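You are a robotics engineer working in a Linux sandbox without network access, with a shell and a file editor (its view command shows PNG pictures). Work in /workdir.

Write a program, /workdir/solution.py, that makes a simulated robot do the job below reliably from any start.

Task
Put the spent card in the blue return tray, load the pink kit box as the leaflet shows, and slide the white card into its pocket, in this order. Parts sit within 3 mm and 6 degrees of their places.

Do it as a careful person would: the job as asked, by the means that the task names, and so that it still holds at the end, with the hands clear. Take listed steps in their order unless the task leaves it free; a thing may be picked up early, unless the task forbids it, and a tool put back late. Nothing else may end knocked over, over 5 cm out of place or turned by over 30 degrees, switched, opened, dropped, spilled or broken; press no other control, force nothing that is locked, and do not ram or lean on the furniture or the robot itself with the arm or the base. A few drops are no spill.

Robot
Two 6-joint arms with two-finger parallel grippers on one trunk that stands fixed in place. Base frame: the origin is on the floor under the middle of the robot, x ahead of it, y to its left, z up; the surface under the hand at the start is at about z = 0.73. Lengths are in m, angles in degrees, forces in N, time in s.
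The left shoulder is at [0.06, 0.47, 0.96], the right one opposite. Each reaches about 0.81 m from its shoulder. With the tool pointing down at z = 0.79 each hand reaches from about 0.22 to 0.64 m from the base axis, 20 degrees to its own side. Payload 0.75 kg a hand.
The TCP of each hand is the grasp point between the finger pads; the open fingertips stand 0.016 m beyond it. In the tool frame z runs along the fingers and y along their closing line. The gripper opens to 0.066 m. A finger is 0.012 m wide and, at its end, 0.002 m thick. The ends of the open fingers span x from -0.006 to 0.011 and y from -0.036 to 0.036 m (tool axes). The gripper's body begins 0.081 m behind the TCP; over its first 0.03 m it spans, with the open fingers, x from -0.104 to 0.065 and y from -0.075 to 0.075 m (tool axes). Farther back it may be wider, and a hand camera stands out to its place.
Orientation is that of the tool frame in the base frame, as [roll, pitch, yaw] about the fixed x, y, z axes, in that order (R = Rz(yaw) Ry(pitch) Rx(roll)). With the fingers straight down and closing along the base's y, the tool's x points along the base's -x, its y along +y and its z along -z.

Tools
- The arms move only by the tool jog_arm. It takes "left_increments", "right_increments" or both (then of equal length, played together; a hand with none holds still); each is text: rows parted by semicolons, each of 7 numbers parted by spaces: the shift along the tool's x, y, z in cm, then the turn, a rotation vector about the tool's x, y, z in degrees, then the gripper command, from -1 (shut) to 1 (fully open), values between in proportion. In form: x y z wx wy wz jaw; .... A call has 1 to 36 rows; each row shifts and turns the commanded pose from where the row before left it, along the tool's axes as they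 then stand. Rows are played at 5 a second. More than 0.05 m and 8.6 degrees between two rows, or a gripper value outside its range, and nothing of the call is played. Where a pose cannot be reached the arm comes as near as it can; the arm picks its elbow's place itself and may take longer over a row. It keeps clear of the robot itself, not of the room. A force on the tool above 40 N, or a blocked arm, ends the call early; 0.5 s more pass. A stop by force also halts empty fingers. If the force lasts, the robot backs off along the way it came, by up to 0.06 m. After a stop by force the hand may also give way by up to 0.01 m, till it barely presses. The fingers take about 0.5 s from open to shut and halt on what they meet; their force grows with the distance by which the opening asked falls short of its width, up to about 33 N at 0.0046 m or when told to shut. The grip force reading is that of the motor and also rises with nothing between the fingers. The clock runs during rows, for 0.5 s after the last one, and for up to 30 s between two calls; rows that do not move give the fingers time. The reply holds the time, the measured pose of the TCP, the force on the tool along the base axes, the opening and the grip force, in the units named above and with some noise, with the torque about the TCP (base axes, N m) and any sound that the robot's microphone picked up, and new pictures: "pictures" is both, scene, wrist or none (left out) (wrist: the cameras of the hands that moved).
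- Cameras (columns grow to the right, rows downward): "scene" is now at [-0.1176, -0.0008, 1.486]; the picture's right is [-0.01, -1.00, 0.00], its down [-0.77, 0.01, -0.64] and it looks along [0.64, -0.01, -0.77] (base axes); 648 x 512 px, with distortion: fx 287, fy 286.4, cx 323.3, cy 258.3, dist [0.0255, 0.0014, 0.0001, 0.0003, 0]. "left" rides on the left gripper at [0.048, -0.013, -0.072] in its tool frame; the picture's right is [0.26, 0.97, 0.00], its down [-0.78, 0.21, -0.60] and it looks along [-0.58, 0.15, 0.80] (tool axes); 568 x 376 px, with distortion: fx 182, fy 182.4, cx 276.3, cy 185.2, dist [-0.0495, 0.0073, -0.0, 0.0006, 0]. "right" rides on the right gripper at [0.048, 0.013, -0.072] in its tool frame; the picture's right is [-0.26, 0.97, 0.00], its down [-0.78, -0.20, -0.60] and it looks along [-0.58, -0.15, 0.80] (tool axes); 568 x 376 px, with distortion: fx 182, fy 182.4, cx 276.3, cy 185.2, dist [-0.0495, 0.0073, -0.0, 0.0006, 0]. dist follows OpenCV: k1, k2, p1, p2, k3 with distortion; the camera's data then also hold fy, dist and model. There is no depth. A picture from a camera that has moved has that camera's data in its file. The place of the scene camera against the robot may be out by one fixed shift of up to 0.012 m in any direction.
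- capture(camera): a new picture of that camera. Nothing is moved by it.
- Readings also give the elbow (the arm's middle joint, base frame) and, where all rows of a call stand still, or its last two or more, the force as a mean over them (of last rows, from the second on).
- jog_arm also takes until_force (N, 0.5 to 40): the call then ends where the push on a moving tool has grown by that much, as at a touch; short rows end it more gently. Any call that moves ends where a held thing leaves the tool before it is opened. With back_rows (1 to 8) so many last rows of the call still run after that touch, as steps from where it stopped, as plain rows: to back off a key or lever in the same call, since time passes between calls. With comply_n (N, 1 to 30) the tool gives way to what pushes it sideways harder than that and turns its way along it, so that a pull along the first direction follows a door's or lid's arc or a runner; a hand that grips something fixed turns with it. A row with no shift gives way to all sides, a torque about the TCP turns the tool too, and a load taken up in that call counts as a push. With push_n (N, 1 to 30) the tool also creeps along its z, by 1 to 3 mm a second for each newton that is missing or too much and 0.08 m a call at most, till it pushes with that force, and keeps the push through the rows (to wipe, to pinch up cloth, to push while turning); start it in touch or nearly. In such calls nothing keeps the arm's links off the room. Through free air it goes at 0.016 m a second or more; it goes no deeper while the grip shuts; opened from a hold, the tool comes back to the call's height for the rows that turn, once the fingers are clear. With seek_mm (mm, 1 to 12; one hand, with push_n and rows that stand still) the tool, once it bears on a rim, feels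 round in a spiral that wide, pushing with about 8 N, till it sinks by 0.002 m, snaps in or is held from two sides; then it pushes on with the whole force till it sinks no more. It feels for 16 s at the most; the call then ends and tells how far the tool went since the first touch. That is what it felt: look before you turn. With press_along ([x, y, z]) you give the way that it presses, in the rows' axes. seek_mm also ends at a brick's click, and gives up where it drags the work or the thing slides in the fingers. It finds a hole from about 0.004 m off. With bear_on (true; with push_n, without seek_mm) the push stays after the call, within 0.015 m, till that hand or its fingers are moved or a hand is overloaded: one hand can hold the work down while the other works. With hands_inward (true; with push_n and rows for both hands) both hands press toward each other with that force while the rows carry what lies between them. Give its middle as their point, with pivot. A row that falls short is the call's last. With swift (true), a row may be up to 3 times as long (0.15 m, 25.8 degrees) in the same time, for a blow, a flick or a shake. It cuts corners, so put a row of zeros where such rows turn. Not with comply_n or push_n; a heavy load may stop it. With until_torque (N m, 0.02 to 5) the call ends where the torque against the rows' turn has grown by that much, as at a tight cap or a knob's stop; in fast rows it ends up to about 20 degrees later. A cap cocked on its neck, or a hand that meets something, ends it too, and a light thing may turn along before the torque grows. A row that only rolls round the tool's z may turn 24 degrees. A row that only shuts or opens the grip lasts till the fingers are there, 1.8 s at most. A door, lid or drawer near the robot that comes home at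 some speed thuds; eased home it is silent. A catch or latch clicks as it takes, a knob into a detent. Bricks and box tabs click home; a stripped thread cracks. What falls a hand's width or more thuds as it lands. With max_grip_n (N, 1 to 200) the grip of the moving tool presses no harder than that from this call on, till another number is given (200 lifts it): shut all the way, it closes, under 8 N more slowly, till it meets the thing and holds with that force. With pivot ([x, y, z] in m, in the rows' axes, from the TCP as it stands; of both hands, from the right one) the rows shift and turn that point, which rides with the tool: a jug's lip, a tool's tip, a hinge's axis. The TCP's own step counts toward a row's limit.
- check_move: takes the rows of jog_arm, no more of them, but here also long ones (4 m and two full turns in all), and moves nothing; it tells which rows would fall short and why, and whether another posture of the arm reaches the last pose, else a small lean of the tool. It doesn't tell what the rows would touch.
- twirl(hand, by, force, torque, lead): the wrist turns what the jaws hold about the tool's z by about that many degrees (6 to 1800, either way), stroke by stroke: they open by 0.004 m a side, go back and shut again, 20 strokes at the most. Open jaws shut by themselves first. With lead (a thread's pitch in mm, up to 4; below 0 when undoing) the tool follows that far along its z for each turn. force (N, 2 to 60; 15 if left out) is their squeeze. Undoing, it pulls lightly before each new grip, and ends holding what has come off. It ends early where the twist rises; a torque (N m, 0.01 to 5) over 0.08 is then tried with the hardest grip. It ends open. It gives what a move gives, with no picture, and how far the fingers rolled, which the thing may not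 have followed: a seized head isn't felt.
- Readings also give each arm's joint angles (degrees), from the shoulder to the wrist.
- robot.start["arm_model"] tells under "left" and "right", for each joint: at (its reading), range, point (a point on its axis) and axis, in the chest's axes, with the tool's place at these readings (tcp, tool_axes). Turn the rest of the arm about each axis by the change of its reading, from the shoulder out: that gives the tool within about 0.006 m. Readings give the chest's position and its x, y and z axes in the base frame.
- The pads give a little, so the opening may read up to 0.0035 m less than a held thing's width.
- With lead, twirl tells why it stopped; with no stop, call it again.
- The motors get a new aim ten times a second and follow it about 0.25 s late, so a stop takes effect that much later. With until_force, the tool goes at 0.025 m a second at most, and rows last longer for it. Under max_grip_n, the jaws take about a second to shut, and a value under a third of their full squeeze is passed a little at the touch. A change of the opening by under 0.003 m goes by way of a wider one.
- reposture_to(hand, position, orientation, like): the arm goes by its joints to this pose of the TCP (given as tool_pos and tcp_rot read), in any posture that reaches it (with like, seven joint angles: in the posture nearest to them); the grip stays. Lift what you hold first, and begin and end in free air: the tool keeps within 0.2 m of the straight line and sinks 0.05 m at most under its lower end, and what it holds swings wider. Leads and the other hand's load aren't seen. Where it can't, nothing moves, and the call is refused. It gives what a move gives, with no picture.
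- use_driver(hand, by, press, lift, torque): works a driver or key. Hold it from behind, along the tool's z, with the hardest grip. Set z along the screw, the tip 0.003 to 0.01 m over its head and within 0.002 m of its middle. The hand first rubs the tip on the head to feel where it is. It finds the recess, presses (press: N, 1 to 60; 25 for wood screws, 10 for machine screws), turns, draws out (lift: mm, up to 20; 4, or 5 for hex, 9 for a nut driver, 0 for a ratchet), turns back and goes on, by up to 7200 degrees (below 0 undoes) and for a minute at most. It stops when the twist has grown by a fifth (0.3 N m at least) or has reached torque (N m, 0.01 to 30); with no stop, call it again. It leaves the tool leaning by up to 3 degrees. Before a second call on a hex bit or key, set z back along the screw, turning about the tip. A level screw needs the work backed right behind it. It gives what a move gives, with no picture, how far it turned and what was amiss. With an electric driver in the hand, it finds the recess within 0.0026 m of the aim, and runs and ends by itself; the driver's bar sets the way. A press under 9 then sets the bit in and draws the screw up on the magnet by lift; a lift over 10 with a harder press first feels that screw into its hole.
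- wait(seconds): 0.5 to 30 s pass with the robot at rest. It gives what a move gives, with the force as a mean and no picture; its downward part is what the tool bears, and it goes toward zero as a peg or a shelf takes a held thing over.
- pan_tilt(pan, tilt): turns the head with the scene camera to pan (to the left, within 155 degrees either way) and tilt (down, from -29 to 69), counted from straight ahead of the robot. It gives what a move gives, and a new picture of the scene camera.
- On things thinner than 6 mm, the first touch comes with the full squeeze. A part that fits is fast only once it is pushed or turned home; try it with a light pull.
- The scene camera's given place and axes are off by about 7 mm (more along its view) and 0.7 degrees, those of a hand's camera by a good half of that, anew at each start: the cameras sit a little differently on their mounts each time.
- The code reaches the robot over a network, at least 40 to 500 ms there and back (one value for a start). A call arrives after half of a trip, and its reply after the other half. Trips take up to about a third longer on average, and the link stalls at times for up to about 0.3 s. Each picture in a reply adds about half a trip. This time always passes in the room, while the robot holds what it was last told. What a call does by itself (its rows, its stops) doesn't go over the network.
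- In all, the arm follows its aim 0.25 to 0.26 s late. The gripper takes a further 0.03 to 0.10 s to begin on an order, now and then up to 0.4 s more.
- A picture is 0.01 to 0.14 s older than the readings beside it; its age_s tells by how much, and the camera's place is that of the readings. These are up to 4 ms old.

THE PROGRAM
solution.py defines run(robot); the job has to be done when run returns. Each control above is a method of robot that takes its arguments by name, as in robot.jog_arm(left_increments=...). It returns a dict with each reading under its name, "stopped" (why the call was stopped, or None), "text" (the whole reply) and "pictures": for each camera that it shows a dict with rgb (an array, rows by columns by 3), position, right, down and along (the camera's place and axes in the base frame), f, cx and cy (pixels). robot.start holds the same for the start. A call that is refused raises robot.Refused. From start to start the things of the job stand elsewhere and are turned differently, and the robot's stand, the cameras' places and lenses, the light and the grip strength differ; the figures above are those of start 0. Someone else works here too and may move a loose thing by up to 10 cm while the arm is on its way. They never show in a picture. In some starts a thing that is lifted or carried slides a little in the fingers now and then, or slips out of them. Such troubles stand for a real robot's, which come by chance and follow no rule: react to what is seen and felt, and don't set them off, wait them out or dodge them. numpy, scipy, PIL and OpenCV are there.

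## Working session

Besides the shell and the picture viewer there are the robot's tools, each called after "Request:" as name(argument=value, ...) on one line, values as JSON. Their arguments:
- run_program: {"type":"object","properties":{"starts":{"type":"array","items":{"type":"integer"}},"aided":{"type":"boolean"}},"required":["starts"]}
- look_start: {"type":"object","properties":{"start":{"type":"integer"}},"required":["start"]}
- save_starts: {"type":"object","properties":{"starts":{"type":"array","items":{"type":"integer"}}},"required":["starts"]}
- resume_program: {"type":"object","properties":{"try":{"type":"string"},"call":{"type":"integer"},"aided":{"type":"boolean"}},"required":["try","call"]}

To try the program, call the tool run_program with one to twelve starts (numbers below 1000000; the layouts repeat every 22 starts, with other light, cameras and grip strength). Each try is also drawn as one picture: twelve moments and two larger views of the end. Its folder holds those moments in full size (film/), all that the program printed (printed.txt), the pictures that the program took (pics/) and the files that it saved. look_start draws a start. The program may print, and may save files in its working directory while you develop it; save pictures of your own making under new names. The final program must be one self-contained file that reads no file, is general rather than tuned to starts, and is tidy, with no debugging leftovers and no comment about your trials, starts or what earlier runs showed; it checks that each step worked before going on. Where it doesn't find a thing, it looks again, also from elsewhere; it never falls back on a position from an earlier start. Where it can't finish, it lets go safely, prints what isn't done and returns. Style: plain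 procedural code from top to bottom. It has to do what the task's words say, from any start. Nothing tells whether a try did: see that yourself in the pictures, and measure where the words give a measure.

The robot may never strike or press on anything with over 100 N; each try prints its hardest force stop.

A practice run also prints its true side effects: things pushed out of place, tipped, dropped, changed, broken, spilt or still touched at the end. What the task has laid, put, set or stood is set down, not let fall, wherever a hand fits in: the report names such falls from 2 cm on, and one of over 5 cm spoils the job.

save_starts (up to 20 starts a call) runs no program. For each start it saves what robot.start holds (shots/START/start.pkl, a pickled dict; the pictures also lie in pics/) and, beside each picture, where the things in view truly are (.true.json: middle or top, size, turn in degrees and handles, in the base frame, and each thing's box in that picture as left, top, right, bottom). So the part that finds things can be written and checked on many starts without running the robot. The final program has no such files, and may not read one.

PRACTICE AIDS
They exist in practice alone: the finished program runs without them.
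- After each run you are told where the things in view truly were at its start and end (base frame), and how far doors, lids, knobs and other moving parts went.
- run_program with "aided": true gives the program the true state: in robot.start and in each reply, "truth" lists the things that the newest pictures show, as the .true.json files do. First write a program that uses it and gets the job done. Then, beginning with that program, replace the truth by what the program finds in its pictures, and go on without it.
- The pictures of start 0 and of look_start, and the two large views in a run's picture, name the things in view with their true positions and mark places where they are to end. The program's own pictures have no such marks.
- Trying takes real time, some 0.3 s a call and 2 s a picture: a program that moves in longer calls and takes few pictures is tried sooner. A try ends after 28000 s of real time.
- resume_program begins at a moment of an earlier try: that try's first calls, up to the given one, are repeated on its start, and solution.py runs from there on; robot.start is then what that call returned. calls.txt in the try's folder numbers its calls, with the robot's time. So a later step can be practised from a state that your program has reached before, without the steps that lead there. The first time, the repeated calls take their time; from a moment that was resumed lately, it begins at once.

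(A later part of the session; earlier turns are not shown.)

```bash
cd /workdir; cat src/60_steps.py
```

```text
# ---------------------------------------------------------------- taking and putting

NUDGES = [(0, 0), (0, 0), (0, 0.0013), (0, -0.0013), (0.0013, 0), (-0.0013, 0)]
CARD_LEAN, CARD_FOOT = 30, 0.038
OPEN_FOAM, OPEN_TABLE = np.array([-0.02, 0]), np.array([-0.12, -0.36])


def feet_of(thing):
    """The points by which a thing's place is judged: the middle of a part's foot, the lower corners of a plate."""
    return np.zeros((1, 3)) if thing["kind"] in NESTS else np.array([[0.5, 0, 0], [-0.5, 0, 0]]) * size_of(thing)


def between_pads(thing):
    """Whether the fingers could hold the thing as it is thought to sit."""
    x, y, z = apply(inverse(thing["pose"]), PAD) - size_of(thing) * (0, 0, 0.5)
    beside = np.hypot(x, y) if thing["kind"] in NESTS else abs(x) - size_of(thing)[0] / 2
    return max(beside, abs(z) - size_of(thing)[2] / 2) < 0.01


def check_hold(hand, helpers=()):
    """Measure how the thing sits in the fingers. A hand's own camera sees a plate edge on, so the head's helps.

    A part that does not show clearly, but keeps the fingers apart, is taken to sit as before.
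    """
    thing = arms[hand]["held"]
    cameras = [hand, *helpers] + ["scene"] * (thing["kind"] not in NESTS)
    views, before = [look(camera) for camera in cameras], thing["pose"]
    for guess, slide in ((before, 1), (before, 3), (thing["as_taken"], 2)):
        spread = spread_of((3.5 * slide, 0.7, 3.5 * slide), (1, 3 * slide, 1.5), inverse(guess) @ shift(*PAD))
        thing["pose"] = guess
        if locate(thing, views, spread) and between_pads(thing):
            return views
    thing["pose"] = before
    #DBG dbg('  UNSEEN', thing["kind"])
    if thing["kind"] not in NESTS or arms[hand]["width"] < 0.003:
        raise Trouble(f"the {thing['kind']} does not show in the {hand} hand")
    return views


def open_and_withdraw(hand, grasp):
    grip(hand, grasp["opening"])
    glide(hand, within_reach(hand, drawn_back(tool_of(hand), grasp["back"])))


def close_in(thing, grasp, tool):
    """Bring the open fingers round a thing, aiming anew after each look. Gives False if it is far from where it was."""
    hand, planned, views = grasp["hand"], pose_of(thing), []
    grip(hand, grasp["opening"], rest=0)
    travel(hand, drawn_back(tool, grasp["back"]))
    for back, mm in [(grasp["back"] - 0.012, 6), (0, 2)] + [(0, 2)] * (thing["at"] == "hand"):
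        if thing["at"] == "hand":
            check_hold(thing["hand"], [hand])
        else:
            views.append(look(hand))
            if not locate_at_rest(thing, views, mm):
                lose(thing)
                raise Trouble(f"the {thing['kind']} is not where it was")
        moved = untwist(inverse(planned) @ pose_of(thing))
        if back and (np.linalg.norm(moved[:3]) > 0.012 or np.linalg.norm(moved[3:]) > 7 * DEG):
            return False
        goal = drawn_back(pose_of(thing) @ inverse(planned) @ tool, back)
        glide(hand, goal)
    if settle(hand, goal, PAD[None], 0.0015) > 0.006:
        open_and_withdraw(hand, grasp)
        raise Trouble(f"the {hand} hand does not get round the {thing['kind']}")
    return True


def take(thing, grasp, tool):
    """Grip a thing where it rests, or out of the other hand."""
    hand, giver = grasp["hand"], thing["hand"] if thing["at"] == "hand" else None
    if not giver:
        go_home(OTHER[hand])
    if not close_in(thing, grasp, tool):
        return
    grip(hand, 0)
    least = -1 if "card" in thing["kind"] else max(grasp["width"] - 0.0045, 0.4 * grasp["width"])
    gripped = least < arms[hand]["width"] < grasp["width"] + (0.008 if thing["kind"] == "stopper" else 0.003)
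    if gripped and giver:
        check_hold(giver, [hand])
        x, _, z = apply(inverse(pose_of(thing)) @ tool_of(hand), PAD) - size_of(thing) * (0, 0, 0.5)
        gripped = (np.abs([x, z]) < size_of(thing)[[0, 2]] / 2 - 0.003).all()
    if not gripped:
        open_and_withdraw(hand, grasp)
        raise Trouble(f"the {hand} hand missed the {thing['kind']}")
    held, pinched, given = inverse(tool_of(hand)) @ pose_of(thing), apply(inverse(grasp["pose"]), PAD), dict(thing)
    if thing["kind"] not in NESTS:
        held = held @ turn("x", np.arctan(held[1, 2] / held[1, 1]) / DEG)
    held = shift(0, -apply(held, pinched)[1], 0) @ held
    thing.update(grasp, at="hand", pose=held, as_taken=held)
    arms[hand]["held"] = thing
    if giver:
        arms[giver]["held"] = None
        open_and_withdraw(giver, given)
        go_home(giver)
    else:
        thing["origin"] = place_of(given)
        rise(hand, thing["origin"]["lift"])
    views = check_hold(hand)
    askew = thing["kind"] in NESTS and np.linalg.norm((apply(inverse(thing["pose"]), PAD) - pinched)[:2]) > 0.0065
    if askew or (in_stand(given) and not locate_stand(views[:1], 4)):
        put(hand, thing["origin"], thing["origin"]["pose"] @ inverse(thing["pose"]))
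        raise Trouble(f"the {thing['kind']} slid to the edge of the fingers" if askew else "the stand came along")


def way_in(kind, place):
    """The stages of the last stretch.

    Each is a shift from where the thing is let go, how closely that is to be held and, where the thing may catch on
    the way, how far above the mark it then stays at least.
    """
    if place["at"] == "rest":
        return [((0, 0, 0.01 if kind in NESTS else 0.03), 0.002, None), ((0, 0, -0.002), None, None)]
    if kind in NESTS:
        stages, last = [(0, FOAM - NEST_FLOOR[kind] + 0.007, 0.0012, None)], ((0, 0, -0.001), None, 0.004)
    elif kind == "divider":
        stages = [(0, 0.122, 0.002, None), (0, 0.11, 0.001, None), (0, 0.085, None, 0.004), (0, 0.04, 0.0012, None),
                  (0, 0.018, None, 0.004)]
        last = (0, 0, 0.001), None, 0.004
    else:
        stages = [(-0.006, 0.058, 0.002, None), (-0.006, 0.05, 0.001, None), (0.0015, 0.042, 0.0012, 0.005),
                  (0.002, 0.028, None, 0.009), (0.002, 0.018, None, 0.009)]
        last = (0.001, 0, 0), None, 0.009
    return [((x, 0, z - place["short"]), *rest) for x, z, *rest in stages if z > place["short"] + 0.004] + [last]


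def aim(thing, pose):
    """The tool's pose that has the held thing in this pose, and the points to steer by."""
    return pose @ inverse(thing["pose"]), apply(thing["pose"], feet_of(thing))


def eased(thing, pose, tool):
    """The pose, leaning a little as the part has come to lean in the fingers, so that the tool can stay as planned."""
    swing = np.cross(pose[:3, 2], (tool @ thing["pose"])[:3, 2]) * (thing["kind"] in NESTS)
    return pose @ twist(np.r_[0, 0, 0, unit(swing) @ pose[:3, :3] * min(np.linalg.norm(swing), 2.5 * DEG)])


def call_helper(hand, kind, point):
    """Have the other hand's camera watch a point. Gives the cameras that now help."""
    reach, lean = (0.17, 15) if kind in NESTS else (0.26, 45)
    return [OTHER[hand]] * len(look_at(OTHER[hand], point, reach, 0, lean))


def lower(hand, tool, end, stages, helpers):
    """Bring the held thing down stage by stage, measuring at each. Where it catches, go back up and aim anew, with help.

    A plate that catches with one corner is next tried a little toward the other.
    """
    thing, k, snags, along = arms[hand]["held"], 0, 0, 0

    def target(offset):
        return aim(thing, shift(*offset) @ eased(thing, end, tool) @ shift(along, 0, 0) @ shift(*NUDGES[snags], 0))

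    def back_out():
        rise(hand, end[2, 3] + stages[0][0][2] + 0.014 - apply(pose_of(thing), feet_of(thing))[:, 2].min())

    check_hold(hand, helpers)
    while k < len(stages):
        offset, tolerance, caught = stages[k]
        goal, feet = target(offset)
        if angle_between(goal, tool) > (16 if caught else 10) or np.linalg.norm(to_wrist(hand, goal)) > REACH + 0.012:
            back_out()
            raise Trouble(f"the {thing['kind']} has turned in the fingers")
        descend(hand, goal, feet)
        #DBG dbg('  stage', k, miss_of(hand, goal, feet).ravel() * 1e3, _LOG[-1].get(hand + '_contact_force'), 'el %.0f' % (arms[hand]['q'][2] / DEG), 'lag', arms[hand]['lag'][:, 1:3].T.ravel() / DEG)
        check_hold(hand, helpers)
        goal, feet = target(offset)
        above = miss_of(hand, goal, feet)[:, 2]
        skew = (above[-1] - above[0]) * (np.ptp(above) > 0.006)
        if caught and (skew or above.max() > caught):
            #DBG dbg('  SNAG', miss_of(hand, goal, feet).ravel() * 1e3)
            snags, k = snags + 1, max(j for j in range(k) if not stages[j][2])
            along = np.clip(along + 0.0012 * np.sign(skew), -0.0024, 0.0024)
            if snags == len(NUDGES):
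                back_out()
                raise Trouble(f"the {thing['kind']} does not go in")
            if not helpers:
                back_out()
                helpers += call_helper(hand, thing["kind"], apply(end, (0, 0, 0.025)))
                check_hold(hand, helpers)
                k = 0
            continue
        if tolerance and angle_between(goal, tool) < 10:
            settle(hand, goal, feet, tolerance)
        k += 1


def measure_seat(thing, seat, views):
    """Measure a thing that has been let go at its seat. Gives how far it is off, as a share of what is allowed."""
    fits = [(match_any_spin(views, thing["kind"], seat, spread_of(mm, degrees), screens(thing)), doubt) for mm, degrees, doubt in (
        ((1, 1, 3), (1.5, 1.5, 0.5), 0), ((1.5, 1.5, 3), (7, 7, 2), 0.02), ((6, 6, 8), (9, 9, 3), 0.1))]
    found = max(fits, key=lambda f: f[0]["clear"] - f[1])[0]
    #DBG dbg('  seat', thing["kind"], len(views), [(fmt(inverse(seat) @ f["pose"]), '%.2f' % f["clear"]) for f, _ in fits])
    if found["clear"] < CLEAR:
        return np.inf
    thing["pose"], miss = found["pose"], inverse(seat) @ found["pose"]
    feet = apply(miss, feet_of(thing)) - feet_of(thing)
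    return max(feet[:, 2].max() / (0.003 if thing["kind"] in NESTS else 0.004), np.abs(feet[:, :2]).max() / 0.006,
               lean_of(miss) / 6, abs(yaw_of(miss)) / 4.5 * (thing["kind"] == "stopper"))


def check_seat(hand, thing, goal, helpers):
    """See that a thing sits in its place; in doubt, look from both sides."""
    kind = thing["kind"]
    seat = goal["pose"] @ turn("z", round(yaw_of(inverse(goal["pose"]) @ thing["pose"]) / SYMMETRY[kind]) * SYMMETRY[kind])
    views = [look(camera) for camera in [hand, *helpers]]
    off = measure_seat(thing, seat, views)
    if off > 0.7:
        for each, lean in ((hand, 30), (OTHER[hand], 15)):
            views += look_at(each, apply(seat, size_of(thing) * (0, 0, 0.5)), 0.15 if kind in NESTS else 0.24, 0, lean)
        off = measure_seat(thing, seat, views)
    if off == np.inf:
        lose(thing)
    if off > 1:
        raise Trouble(f"the {kind} is not seated")
    thing["at"], goal["thing"] = "goal", thing


def hover(hand, place, tool):
    """Carry the held thing over the place, with some room for it to slide in the fingers if the arm reaches that high.

    For a part, the arm is not stretched more than it has to be at the place itself.
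    """
    reach = REACH - 0.001
    if arms[hand]["held"]["kind"] in NESTS:
        reach = np.clip(np.linalg.norm(to_wrist(hand, tool)), 0.585, reach)
    poses = [within_reach(hand, shift(0, 0, place["lift"] + room) @ tool, reach) for room in (0.014, 0.007, 0)]
    travel(hand, next((pose for pose in poses if joints_for(hand, pose) is not None), poses[-1]))


def put(hand, place, tool, goal=None):
    """Set the held thing down at a place on its way to the goal, let go, and see how it sits."""
    thing, helpers = arms[hand]["held"], []
    kind, end = thing["kind"], tool @ thing["pose"]
    hover(hand, place, tool)
    if kind not in NESTS and place["at"] == "goal":
        helpers = call_helper(hand, kind, (*end[:2, 3], 0.19))
    lower(hand, tool, end, way_in(kind, place), helpers)
    arms[hand]["held"] = None
    thing.update(at="rest", pose=end)
    open_and_withdraw(hand, thing)
    if place["at"] == "goal":
        check_seat(hand, thing, goal, helpers)


def set_aside(hand):
    """Put down what a hand still holds: where it came from, on a free spot, or else gently on what is below it."""
    thing = arms[hand]["held"]
    for place in [thing["origin"]] + spots_for(thing["kind"], False):
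        tool = best_tool(thing, place, obstacles(None, [thing]), True)[1]
        if place["at"] == "rest" and tool is not None and thing["kind"] != "spent card" and attempt(put, hand, place, tool):
            return
    if arms[hand]["held"] is thing:
        blocks, drop = obstacles(hand), 0
        while clearance(hand, joints_for(hand, shift(0, 0, -drop) @ tool_of(hand)), OPEN / 2, blocks, load_of(hand)) > 0.004:
            drop += 0.004
        attempt(glide, hand, shift(0, 0, -drop) @ tool_of(hand), 0.004)
        thing.update(pose=pose_of(thing), at="rest")
        arms[hand]["held"] = None
        open_and_withdraw(hand, thing)


def best_shove(thing):
    """How shut fingertips best get behind a part and draw it toward the open: the hand and three tool poses, or None."""
    middle, blocks, best = middle_of(thing), obstacles(None, [thing]), (NO_GOOD / 2, None)
    top = max(apply(thing["pose"], (0, 0, z))[2] + radius * np.sin(lean_of(thing["pose"]) * DEG) for radius, _, z in PIECES[thing["kind"]])
    x, y = (OPEN_FOAM if at_box(thing) else OPEN_TABLE) - middle[:2]
    for hand, aside, tilt, roll in itertools.product(HANDS, range(-75, 76, 25), range(-30, 61, 15), (-90, -45, 0, 45, 90)):
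        tips = pointing(heading_to(hand, middle) + aside, tilt) @ turn("z", roll) @ shift(-PAD[0], 0, -FINGER[0, 2])
        for swerve, depth, behind in itertools.product((0, -40, 40, -75, 75), (0.012, 0.007, 0.004, 0.002), (0.002, 0.006, 0.011, 0.017, 0.024, 0.033)):
            way = turn("z", np.arctan2(y, x) / DEG + swerve)[:3, 0]
            start = shift(*(middle - behind * way)[:2], top - depth) @ tips
            merit = 1000 * depth - (swerve / 25) ** 2 - 30 * behind
            if merit < best[0] or within_part(thing["kind"], apply(inverse(thing["pose"]) @ start, FINGER)).any():
                continue
            poses = np.array([drawn_back(start, 0.045), start, shift(*(behind + 0.025) * way) @ start])
            q, reached = postures(hand, poses)
            merit += comfort(q).min()
            if reached.all() and merit > best[0] and all(clearance(hand, posture, 0, blocks, None, 2, 0.005) > 0.004 for posture in q):
                best = merit, (hand, *poses)
    return best[1]


def shove(thing, hand, above, start, end):
    """Draw a part out of a corner where no hand gets round it. It is then looked for anew."""
    go_home(OTHER[hand])
    grip(hand, 0, rest=0)
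    travel(hand, above)
    look(hand)
    glide(hand, blend(above, start, 0.7))
    descend(hand, shift(0, 0, -0.002) @ start, FINGER[1:2])
    lose(thing)
    glide(hand, shift(0, 0, -0.002) @ end, 0.004)
    glide(hand, drawn_back(end, 0.045))
    grip(hand, OPEN)


def tray_place():
    """Where the spent card is set on its edge: along the tray's far side, leaning toward the robot."""
    tray = the("tray")["pose"]
    outward = turn("z", heading_to("right", tray[:3, 3]))[:3, 0]
    tray = tray @ turn("z", 0 if tray[:3, 1] @ outward > 0 else 180)
    return dict(pose=tray @ shift(0, CARD_FOOT, 0.003) @ turn("x", CARD_LEAN), lift=0.07, tray=tray)


def lay_card(hand, place, tool, goal):
    """Set the card's lower edge on the tray's floor and let the card sink down on one finger."""
    card, tray = arms[hand]["held"], the("tray")
    hover(hand, place, tool)
    if not locate(tray, [look(hand)], resting_spread(tray, 6)):
        lose(tray)
        raise Trouble("the tray is not where it was")
    place.update(tray_place())
    ends = [place["pose"] @ turn("x", place["lean"]) @ turn("z", spin) for spin in (0, 180)]
    end = max(ends, key=lambda pose: pose[:3, 0] @ pose_of(card)[:3, 0])
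    for height in (0.05, 0.008):
        check_hold(hand)
        tool, feet = aim(card, end)
        glide(hand, shift(0, 0, height) @ tool, 0.005)
        settle(hand, shift(0, 0, height) @ tool, feet, 0.0015 + height / 20)
    descend(hand, tool, feet)
    card.update(pose=place["tray"] @ shift(0, CARD_FOOT, 0.004) @ turn("x", 90), at="goal")
    arms[hand]["held"] = None
    grip(hand, 0.03)
    tool = inverse(place["tray"]) @ tool
    tips = apply(tool, [(PAD[0], y, 0.015) for y in (0.015, -0.015)])
    about_tip = turn("x", -place["lean"]) @ shift(*tips[tips[:, 2].argmin()] * (0, -1, -1)) @ tool
    for y, z in ((-0.021, 0.029), (-0.034, 0.039)):
        glide(hand, place["tray"] @ shift(0, y, z) @ about_tip, 0.003)
        #DBG look(hand)
    rise(hand, 0.06)
    views = look_at(hand, place["tray"][:3, 3], 0.2)
    inside = apply(place["tray"], skin((-0.095, -0.025, 0.005), (0.095, 0.025, 0.005)))
    #DBG dbg('  yellow', share_of(views, "yellow", inside))
    if share_of(views, "yellow", inside) < 0.35:
        lose(card)
        raise Trouble("the spent card does not lie in the tray")
    goal["thing"] = card
```

```bash
cd /workdir; cat src/70_run.py src/50_grasps.py
```

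```text
# ---------------------------------------------------------------- the job

def goals_in_order():
    """What goes where, in the leaflet's order; far nests before near ones."""
    goals = [dict(kind="spent card")]
    goals += [dict(kind=kind, pose=shift(x, y, NEST_FLOOR[kind]), lift=FOAM - NEST_FLOOR[kind] + 0.012)
              for kind in NESTS for x, y in NESTS[kind]]
    goals += [dict(kind="divider", pose=shift(0, y, SLOT_FLOOR), lift=0.124) for y in SLOTS[::-1]]
    goals.append(dict(kind="white card", pose=shift(*POCKET) @ turn("y", -3) @ turn("z", 90), lift=0.06))
    return [dict(goal, at="goal", thing=None) for goal in goals]


def find_missing(goal):
    """Look for what has been lost from sight."""
    for kind in NESTS:
        while count_of(kind) < COUNTS[kind]:
            search_part(kind)
            #DBG tell(kind)
    if goal["kind"] == "spent card":
        survey_blue("tray", "right", find_tray)
        goal.update(tray_place())
    if count_of(goal["kind"]) < COUNTS[goal["kind"]]:
        search_plate(goal["kind"])


def choice_for(kind):
    """The things of a kind to go on with: the one in a hand, else one that is in the way in the box, else any."""
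    waiting = [thing for thing in things if thing["kind"] == kind and thing["at"] != "goal"]
    return [t for t in waiting if t["at"] == "hand"] or [t for t in waiting if at_box(t)] or waiting


def advance(goal):
    """Do the next step toward a goal: take a thing, pass it on, or put it down."""
    find_missing(goal)
    kind, choice = goal["kind"], choice_for(goal["kind"])
    fallen = any(lean_of(pose_of(thing)) > 12 for thing in choice)
    leg = (not fallen and plan(choice, goal, False)) or plan(choice, goal, True)
    way = not leg and kind in NESTS and choice[0]["at"] == "rest" and best_shove(choice[0])
    if way:
        #DBG dbg('SHOVE', kind, fmt(choice[0]["pose"]), way[0], fmt(way[2]), fmt(way[3]))
        shove(choice[0], *way)
        raise Trouble(f"the {kind} lay where no hand gets round it")
    leg = leg or plan(choice, goal, True, slack=True)
    if not leg:
        raise Trouble(f"no hand can bring the {kind} to its place")
    thing, grasp, tool, place = leg
    #DBG dbg('PLAN', kind, fmt(pose_of(thing)), '%.1f' % world['merit'], grasp['hand'], 'carry' if grasp is thing else 'take', apply(inverse(grasp['pose']), PAD) * 1e3, fmt(tool), '->', place['at'], fmt(place['pose']))
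    if grasp is not thing:
        take(thing, grasp, tool)
    elif place["at"] == "hand":
        thing["border"] = place["border"]
        hover(thing["hand"], place, tool)
        check_hold(thing["hand"])
    elif kind == "spent card":
        lay_card(thing["hand"], place, tool, goal)
    else:
        put(thing["hand"], place, tool, goal)
    #DBG if goal["thing"]: tell(kind)


def take_stock():
    """After a setback, see whether the hands still hold what they held."""
    world["unseen"] = 0
    for hand in HANDS:
        if arms[hand]["held"] is not None:
            attempt(grip, hand, 0, 2)
        if arms[hand]["held"] is not None and not attempt(check_hold, hand) and arms[hand]["width"] < 0.0008:
            lose(arms[hand]["held"])


def start_afresh(kind):
    """A part that gives the same trouble twice may not be as it was thought to be; so put it down and find it anew."""
    thing = choice_for(kind)[0]
    if thing["at"] == "hand":
        set_aside(thing["hand"])
    elif at_box(thing):
        return
    lose(thing)


def achieve(goal):
    """Work toward a goal till it is reached or too much has gone wrong."""
    kind = goal["kind"]
    world.update(setbacks=0, troubles=[])
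    for _ in range(40):
        if not attempt(advance, goal):
            #DBG dbg('SETBACK', next(r['t'] for r in reversed(_LOG) if r.get('t'))); tell(goal["kind"])
            world["setbacks"] += 1
            again = world["troubles"][-2:-1] == world["troubles"][-1:]
            take_stock()
            if again and kind in NESTS and count_of(kind) == COUNTS[kind]:
                world["troubles"].clear()
                attempt(start_afresh, kind)
        if goal["thing"] is not None:
            return
        if world["setbacks"] == 9:
            break
    raise DeadEnd(f"the {kind} does not get to its place")


def survey():
    survey_blue("stand", "left", find_stand)
    survey_blue("tray", "right", find_tray)
    survey_parts()
    #DBG [dbg(t['kind'], fmt(t['pose'])) for t in things]


def run(robot):
    goals = goals_in_order()
    begin(robot)
    add("spent card", IN_POCKET)
    try:
        for step in (get_ready, survey):
            if not attempt(step) and not attempt(step):
                raise DeadEnd("the things of the job cannot be made out")
        for goal in goals:
            achieve(goal)
    except DeadEnd as end:
        print(f"Giving up: {end}.")
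    world["unseen"] = 0
    for hand in HANDS:
        if arms[hand]["held"] is not None:
            attempt(set_aside, hand)
        attempt(go_home, hand)
    undone = [goal["kind"] for goal in goals if goal["thing"] is None]
    print(f"Not in place: {', '.join(undone)}." if undone else "The job is done.")
# ---------------------------------------------------------------- choosing grasps

# Where each kind is gripped: along it, how high, its width there, and what speaks against that place.
HOLDS = {"pin": [(0, 0.027, 0.02, 0), (0, 0.034, 0.02, 2), (0, 0.042, 0.02, 8)],
         "stopper": [(0, 0.0245, 0.024, 0), (0, 0.028, 0.024, 5)],
         "bump stop": [(0, 0.026, 0.04, 0), (0, 0.042, 0.008, 7)],
         "divider": [(-x, z, 0.003, 40 * x + cost) for x in (0, 0.03, 0.055, 0.075, 0.095, 0.11) for z, cost in ((0.066, 0), (0.08, 5))],
         "spent card": [(-x, z, 0.001, 25 * x + cost) for x in (0, 0.03, 0.06, 0.08, 0.095) for z, cost in ((0.059, 0), (0.065, 5))]}
HOLDS["white card"] = HOLDS["spent card"]
TILTS = (0, 8, 16, 24, 32, 39, 46, 53, 59, 65, 72, -16, -32)
SIDE_TILTS = (46, 53, 60, 75, 90, 105, 120, 135, 150)
SYMMETRY = {"pin": 10, "bump stop": 10, "stopper": 60, "divider": 180, "spent card": 180, "white card": 180}
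LIFTS = {"pin": 0.022, "stopper": 0.022, "bump stop": 0.022, "divider": 0.05, "white card": 0.05, "spent card": 0.06}
LYING = {"pin": 96.6, "stopper": 94, "bump stop": 90}
SPINS = np.array([turn("z", spin) for spin in range(360)])
# Where the hand does not fit in, a thing that has entered its place is let go short of the bottom: how much, and at what cost.
SHORT = {"pin": {0: 0, 0.006: 3}, "stopper": {0: 0, 0.004: 4}, "bump stop": {0: 0, 0.003: 4, 0.006: 14},
         "divider": {0: 0, 0.008: 3, 0.016: 6}, "white card": {0: 0, 0.012: 3}}
NO_GOOD, DETOUR = -100, 8


def grasps_of(kind, fallen):
    """All the ways to hold that kind, each with the thing's pose in the tool's frame. After a setback, others get a turn."""
    spare = 0.042 if fallen and kind not in NESTS else 0.018
    ways = [(shift(x, 0, z) @ pointing(0, tilt) @ shift(*-PAD), width, spare, cost + (tilt / 40) ** 2 + (tilt < 0))
            for x, z, width, cost in HOLDS[kind] for tilt in TILTS if kind in ("pin", "bump stop") or tilt >= 0]
    shallow = shift(*-PAD) @ shift(0, 0, -0.0035)
    if kind in NESTS:
        _, z, width, cost = HOLDS[kind][-1]
        ways += [(shift(0, 0, z) @ pointing(0, tilt) @ shallow, width, 0.018, cost + 6) for tilt in (50, 53, 55, 57, 60)]
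    if fallen and kind in NESTS:
        (_, z, width, _), length = HOLDS[kind][0], SIZES[kind][2]
        ways += [(shift(0, 0, z - 0.003 * (tilt > 60)) @ pointing(0, s * tilt) @ shallow, width, 0.012, 2.5)
                 for tilt in SIDE_TILTS for s in (1, -1)]
        ways += [(shift(0, 0, length / 2) @ turn("x", s) @ pointing(0, 0) @ shallow, length, 0.012, 5) for s in (90, -90)]
    grasps, solid = [], stacked(blocks_of(dict(kind=kind), np.eye(4)))
    for hand, (tool, width, spare, cost) in itertools.product(HANDS, ways):
        if distance(apply(tool, np.vstack([BODY, apply(mount_of(hand), LENS)])), solid, 0.01) > 0.003:
            back = next(b for b in np.r_[0.035:0.2:0.005] if distance(apply(tool, FINGER * [1, 0, 1] - [0, 0, b]), solid) > 0.014)
            grasps += [dict(hand=hand, kind=kind, pose=inverse(turn("z", spin) @ tool), width=width, opening=width + spare,
                            back=back, cost=cost + DICE.random() * world["setbacks"])
                       for spin in (range(0, 60, 10) if kind == "stopper" else (0,))]
    return sorted(grasps, key=lambda grasp: grasp["cost"])


def comfort(q):
    """How well the arm can steer in this posture, and how far it is from its joints' limits: zero at best."""
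    a = q.T / DEG
    cramped = np.maximum([(42 - a[2]) / 8, (30 - a[2]) / 2, (30 - a[4]) / 7, (a[4] - 100) / 8, (a[1] - 61) / 3], 0)
    return -np.square(cramped).sum(0) - (a[3] / 110) ** 4 - (a[5] / 125) ** 4 - (a[3] / 150) ** 2 - (a[5] / 150) ** 2


def drawn_back(tools, way):
    """Tool poses drawn back by so much, partly along the fingers and partly upward."""
    direction = unit((tools[..., 2, :3] - [0, 0, 1]) * [1, 0, 1])
    out = tools.copy()
    out[..., :3, 3] += way * (tools[..., :3, :3] @ direction[..., None])[..., 0]
    return out


def best_tool(grasp, place, blocks, slack):
    """The merit of the best tool pose that has the thing at the place, and that pose. The ways up and back count too.

    With slack, a pose will do that is very close to the blocks or leaves no room above.
    """
    hand = grasp["hand"]
    if place["at"] == "hand":
        others_half = block((-1, -0.5, 0), (1, 0.008, 1), shift(0, place["border"], 0) @ turn("z", 90 - 90 * SIDE[hand]))
        blocks = stacked(list(zip(*blocks)) + [others_half])
    tools = place["pose"] @ SPINS[::SYMMETRY[grasp["kind"]]] @ inverse(grasp["pose"])
    q, reached = postures(hand, np.array([tools, shift(0, 0, place["lift"] * (not slack)) @ tools, drawn_back(tools, grasp["back"])]))
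    ease = np.where(reached.all(0) & (tools[:, 2, 2] < 0.1), np.minimum(comfort(q[0]), comfort(q[1])), NO_GOOD)
    best, least = (NO_GOOD / 2, None), -0.004 if slack else 0.0025
    for k in np.argsort(-ease):
        if ease[k] <= best[0]:
            break
        gap = 0.012
        for posture in q[:, k]:
            if gap > least:
                gap = clearance(hand, posture, grasp["opening"], blocks, None, 2.5, gap)
        merit = ease[k] - ((0.012 - gap) * 330) ** 2
        if gap > least and merit > best[0]:
            best = merit, tools[k]
    return best if best[1] is not None else (NO_GOOD, None)


def place_of(thing):
    if thing["at"] == "hand":
        return dict(pose=pose_of(thing), lift=0, at="hand", giver=thing["hand"], border=thing.get("border", 0))
    over_rim = (RIM + 0.012 - thing["pose"][2, 3]) * (thing["kind"] not in NESTS and at_box(thing))
    return dict(pose=thing["pose"], lift=max(LIFTS[thing["kind"]], over_rim), at=thing["at"])


def lying(kind, heading):
    return turn("z", heading) @ turn("y", LYING[kind]) @ turn("z", 30)


def attitudes_of(kind):
    """The ways in which a part may come to rest: upright, on its side, and on its head."""
    headlong = [turn("z", heading) @ turn("y", 135) for heading in range(0, 360, 30)] if kind == "bump stop" else [turn("x", 180)]
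    return [SAME] + [lying(kind, heading) for heading in range(0, 360, 15)] + headlong


def resting(kind, attitude, point):
    """The pose of a part in this attitude with its middle over the point and its lowest edge at the point's level."""
    lowest = min(z * attitude[2, 2] - radius * np.sin(lean_of(attitude) * DEG) for radius, *ends in PIECES[kind] for z in ends)
    return shift(*(point - np.r_[attitude[:2, 2] * SIZES[kind][2] / 2, lowest])) @ attitude


def meeting_pose():
    return world["base"] @ shift(0.35, 0, 1.0) @ turn("z", 90)


def spots_for(kind, fallen):
    """Where a thing may change hands or be gripped anew: the air for plates, else free places on the insert or the table.

    In the air, each hand keeps to its side of a border. Places near the table's edge count for less.
    """
    if kind not in NESTS:
        ways = list(itertools.product((0, 0.02, 0.04), (0, 15, -15, 30, -30))) if fallen else [(0, 0)]
        return [dict(pose=meeting_pose() @ turn("y", tip), lift=0, at="hand", giver=hand, cost=40 * more + abs(tip) / 15,
                     border=meeting_pose()[1, 3] - SIDE[hand] * more) for hand in HANDS for more, tip in ways]
    points = [(x, y, 0.003) for x in (-0.065, -0.125) for y in (-0.33, -0.4)] + [(-0.23, y, 0) for y in (-0.35, -0.43, -0.51)]
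    points += [(-0.228, y, 0) for y in (0, 0.06, -0.06, 0.12, -0.12, 0.18, -0.18, -0.26, 0.28)]
    points += [(x, y, FOAM) for x in (-0.035, 0.035, -0.07, 0) for y in SLOTS]
    taken = [middle_of(t)[:2] for t in things if t["at"] == "rest"]
    points = [np.array(p) for p in points if all(np.linalg.norm(p[:2] - other) > 0.06 for other in taken)]
    poses = [shift(*p) for p in points]
    if fallen:
        poses += [resting(kind, lying(kind, heading), p) for p in points[:1] + [p for p in points if abs(p[1]) < 0.07][:2]
                  for heading in range(0, 360, 60)]
    return [dict(pose=pose, lift=0.025, at="rest", cost=4 * (pose[0, 3] < -0.18)) for pose in poses]


def ends_at(goal, held):
    """The poses in which a thing may be let go at the goal. At the end of its reach, a hand may lean it its way."""
    if goal["kind"] == "spent card":
        return [dict(goal, pose=goal["pose"] @ turn("x", lean), lean=lean, cost=0.6 * lean) for lean in (0, 5, 10)]
    ends = [dict(goal, pose=shift(0, 0, short) @ goal["pose"], lift=goal["lift"] - short, short=short, cost=cost)
            for short, cost in SHORT[goal["kind"]].items()]
    hands, leans = ([held["hand"]], (2, 4, 7)) if held else (HANDS, (4,))
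    for end, hand, lean in itertools.product(ends * (goal["kind"] in NESTS), hands, leans):
        heading = turn("z", heading_to(hand, goal["pose"][:3, 3]))
        ends.append(dict(end, pose=end["pose"] @ heading @ turn("y", -lean) @ heading.T, giver=hand, cost=end["cost"] + lean))
    return ends


def plan(choice, goal, fallen, slack=False):
    """The first leg of the best way to the goal for one of these things, or None.

    It gives the thing, the grasp, the tool's pose and where the leg ends. For a thing that is best carried on
    as it is held, the grasp is the thing itself and the pose is that at the leg's end.
    """
    kind, held = goal["kind"], choice[0] if choice[0]["at"] == "hand" else None
    goals = ends_at(goal, held)
    # Where the hand does not fit over a plate, the closing fingers may lean it over in its slot.
    leans = (0, 13, -13) if fallen and kind not in NESTS and not held else (0,)
    places = [dict(place_of(thing), pose=pose_of(thing) @ turn("x", lean)) for lean in leans for thing in choice]
    choice, places = choice * len(leans), places + goals + spots_for(kind, fallen)
    blocks = [obstacles(None, [thing]) for thing in choice] + [obstacles(None, [held])] * len(places)
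    grasps, memo = grasps_of(kind, fallen), {}
    offered = held and np.linalg.norm(pose_of(held)[:3, 3] - meeting_pose()[:3, 3]) < 0.04

    def tool_at(g, p):
        if (g, p) not in memo:
            memo[g, p] = best_tool(grasps[g], places[p], blocks[p], slack)
        return memo[g, p]

    def leg(a, b, least):
        best = least, None, None
        if held and a == 0 and places[b].get("giver", held["hand"]) == held["hand"]:
            merit, tool = best_tool(held, places[b], blocks[b], True)
            if merit > least:
                best = merit, held, tool
        for g, grasp in enumerate(grasps if a or offered or not held else []):
            if -grasp["cost"] <= best[0]:
                break
            if (places[a].get("giver") != grasp["hand"] and places[b].get("giver", grasp["hand"]) == grasp["hand"]
                    and tool_at(g, b)[0] - grasp["cost"] > best[0]):
                merit = tool_at(g, a)[0] + tool_at(g, b)[0] - grasp["cost"]
                if merit > best[0]:
                    best = merit, grasp, tool_at(g, a)[1]
        return best

    worth, waiting = np.full(len(places), NO_GOOD * 0.9), list(range(len(choice), len(places)))
    worth[len(choice):][:len(goals)], best = [DETOUR - end["cost"] for end in goals], (NO_GOOD * 0.9, None)
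    while waiting:
        b = max(waiting, key=lambda p: worth[p])
        waiting.remove(b)
        for a in range(len(choice)):
            merit, grasp, tool = leg(a, b, best[0] + 0.3 - worth[b] + DETOUR)
            if grasp is not None:
                best = worth[b] - DETOUR + merit, (choice[a], grasp, tool, places[b])
        for a in (p for p in waiting if places[p]["at"] != "goal"):
            onward = worth[b] - DETOUR - places[a]["cost"]
            merit, grasp, _ = leg(a, b, max(worth[a], best[0] + DETOUR + 1) - onward)
            if grasp is not None:
                worth[a] = onward + merit
                #DBG places[a]['next'] = grasp, places[b]
    #DBG world['merit'] = best[0]
    return best[1]
```

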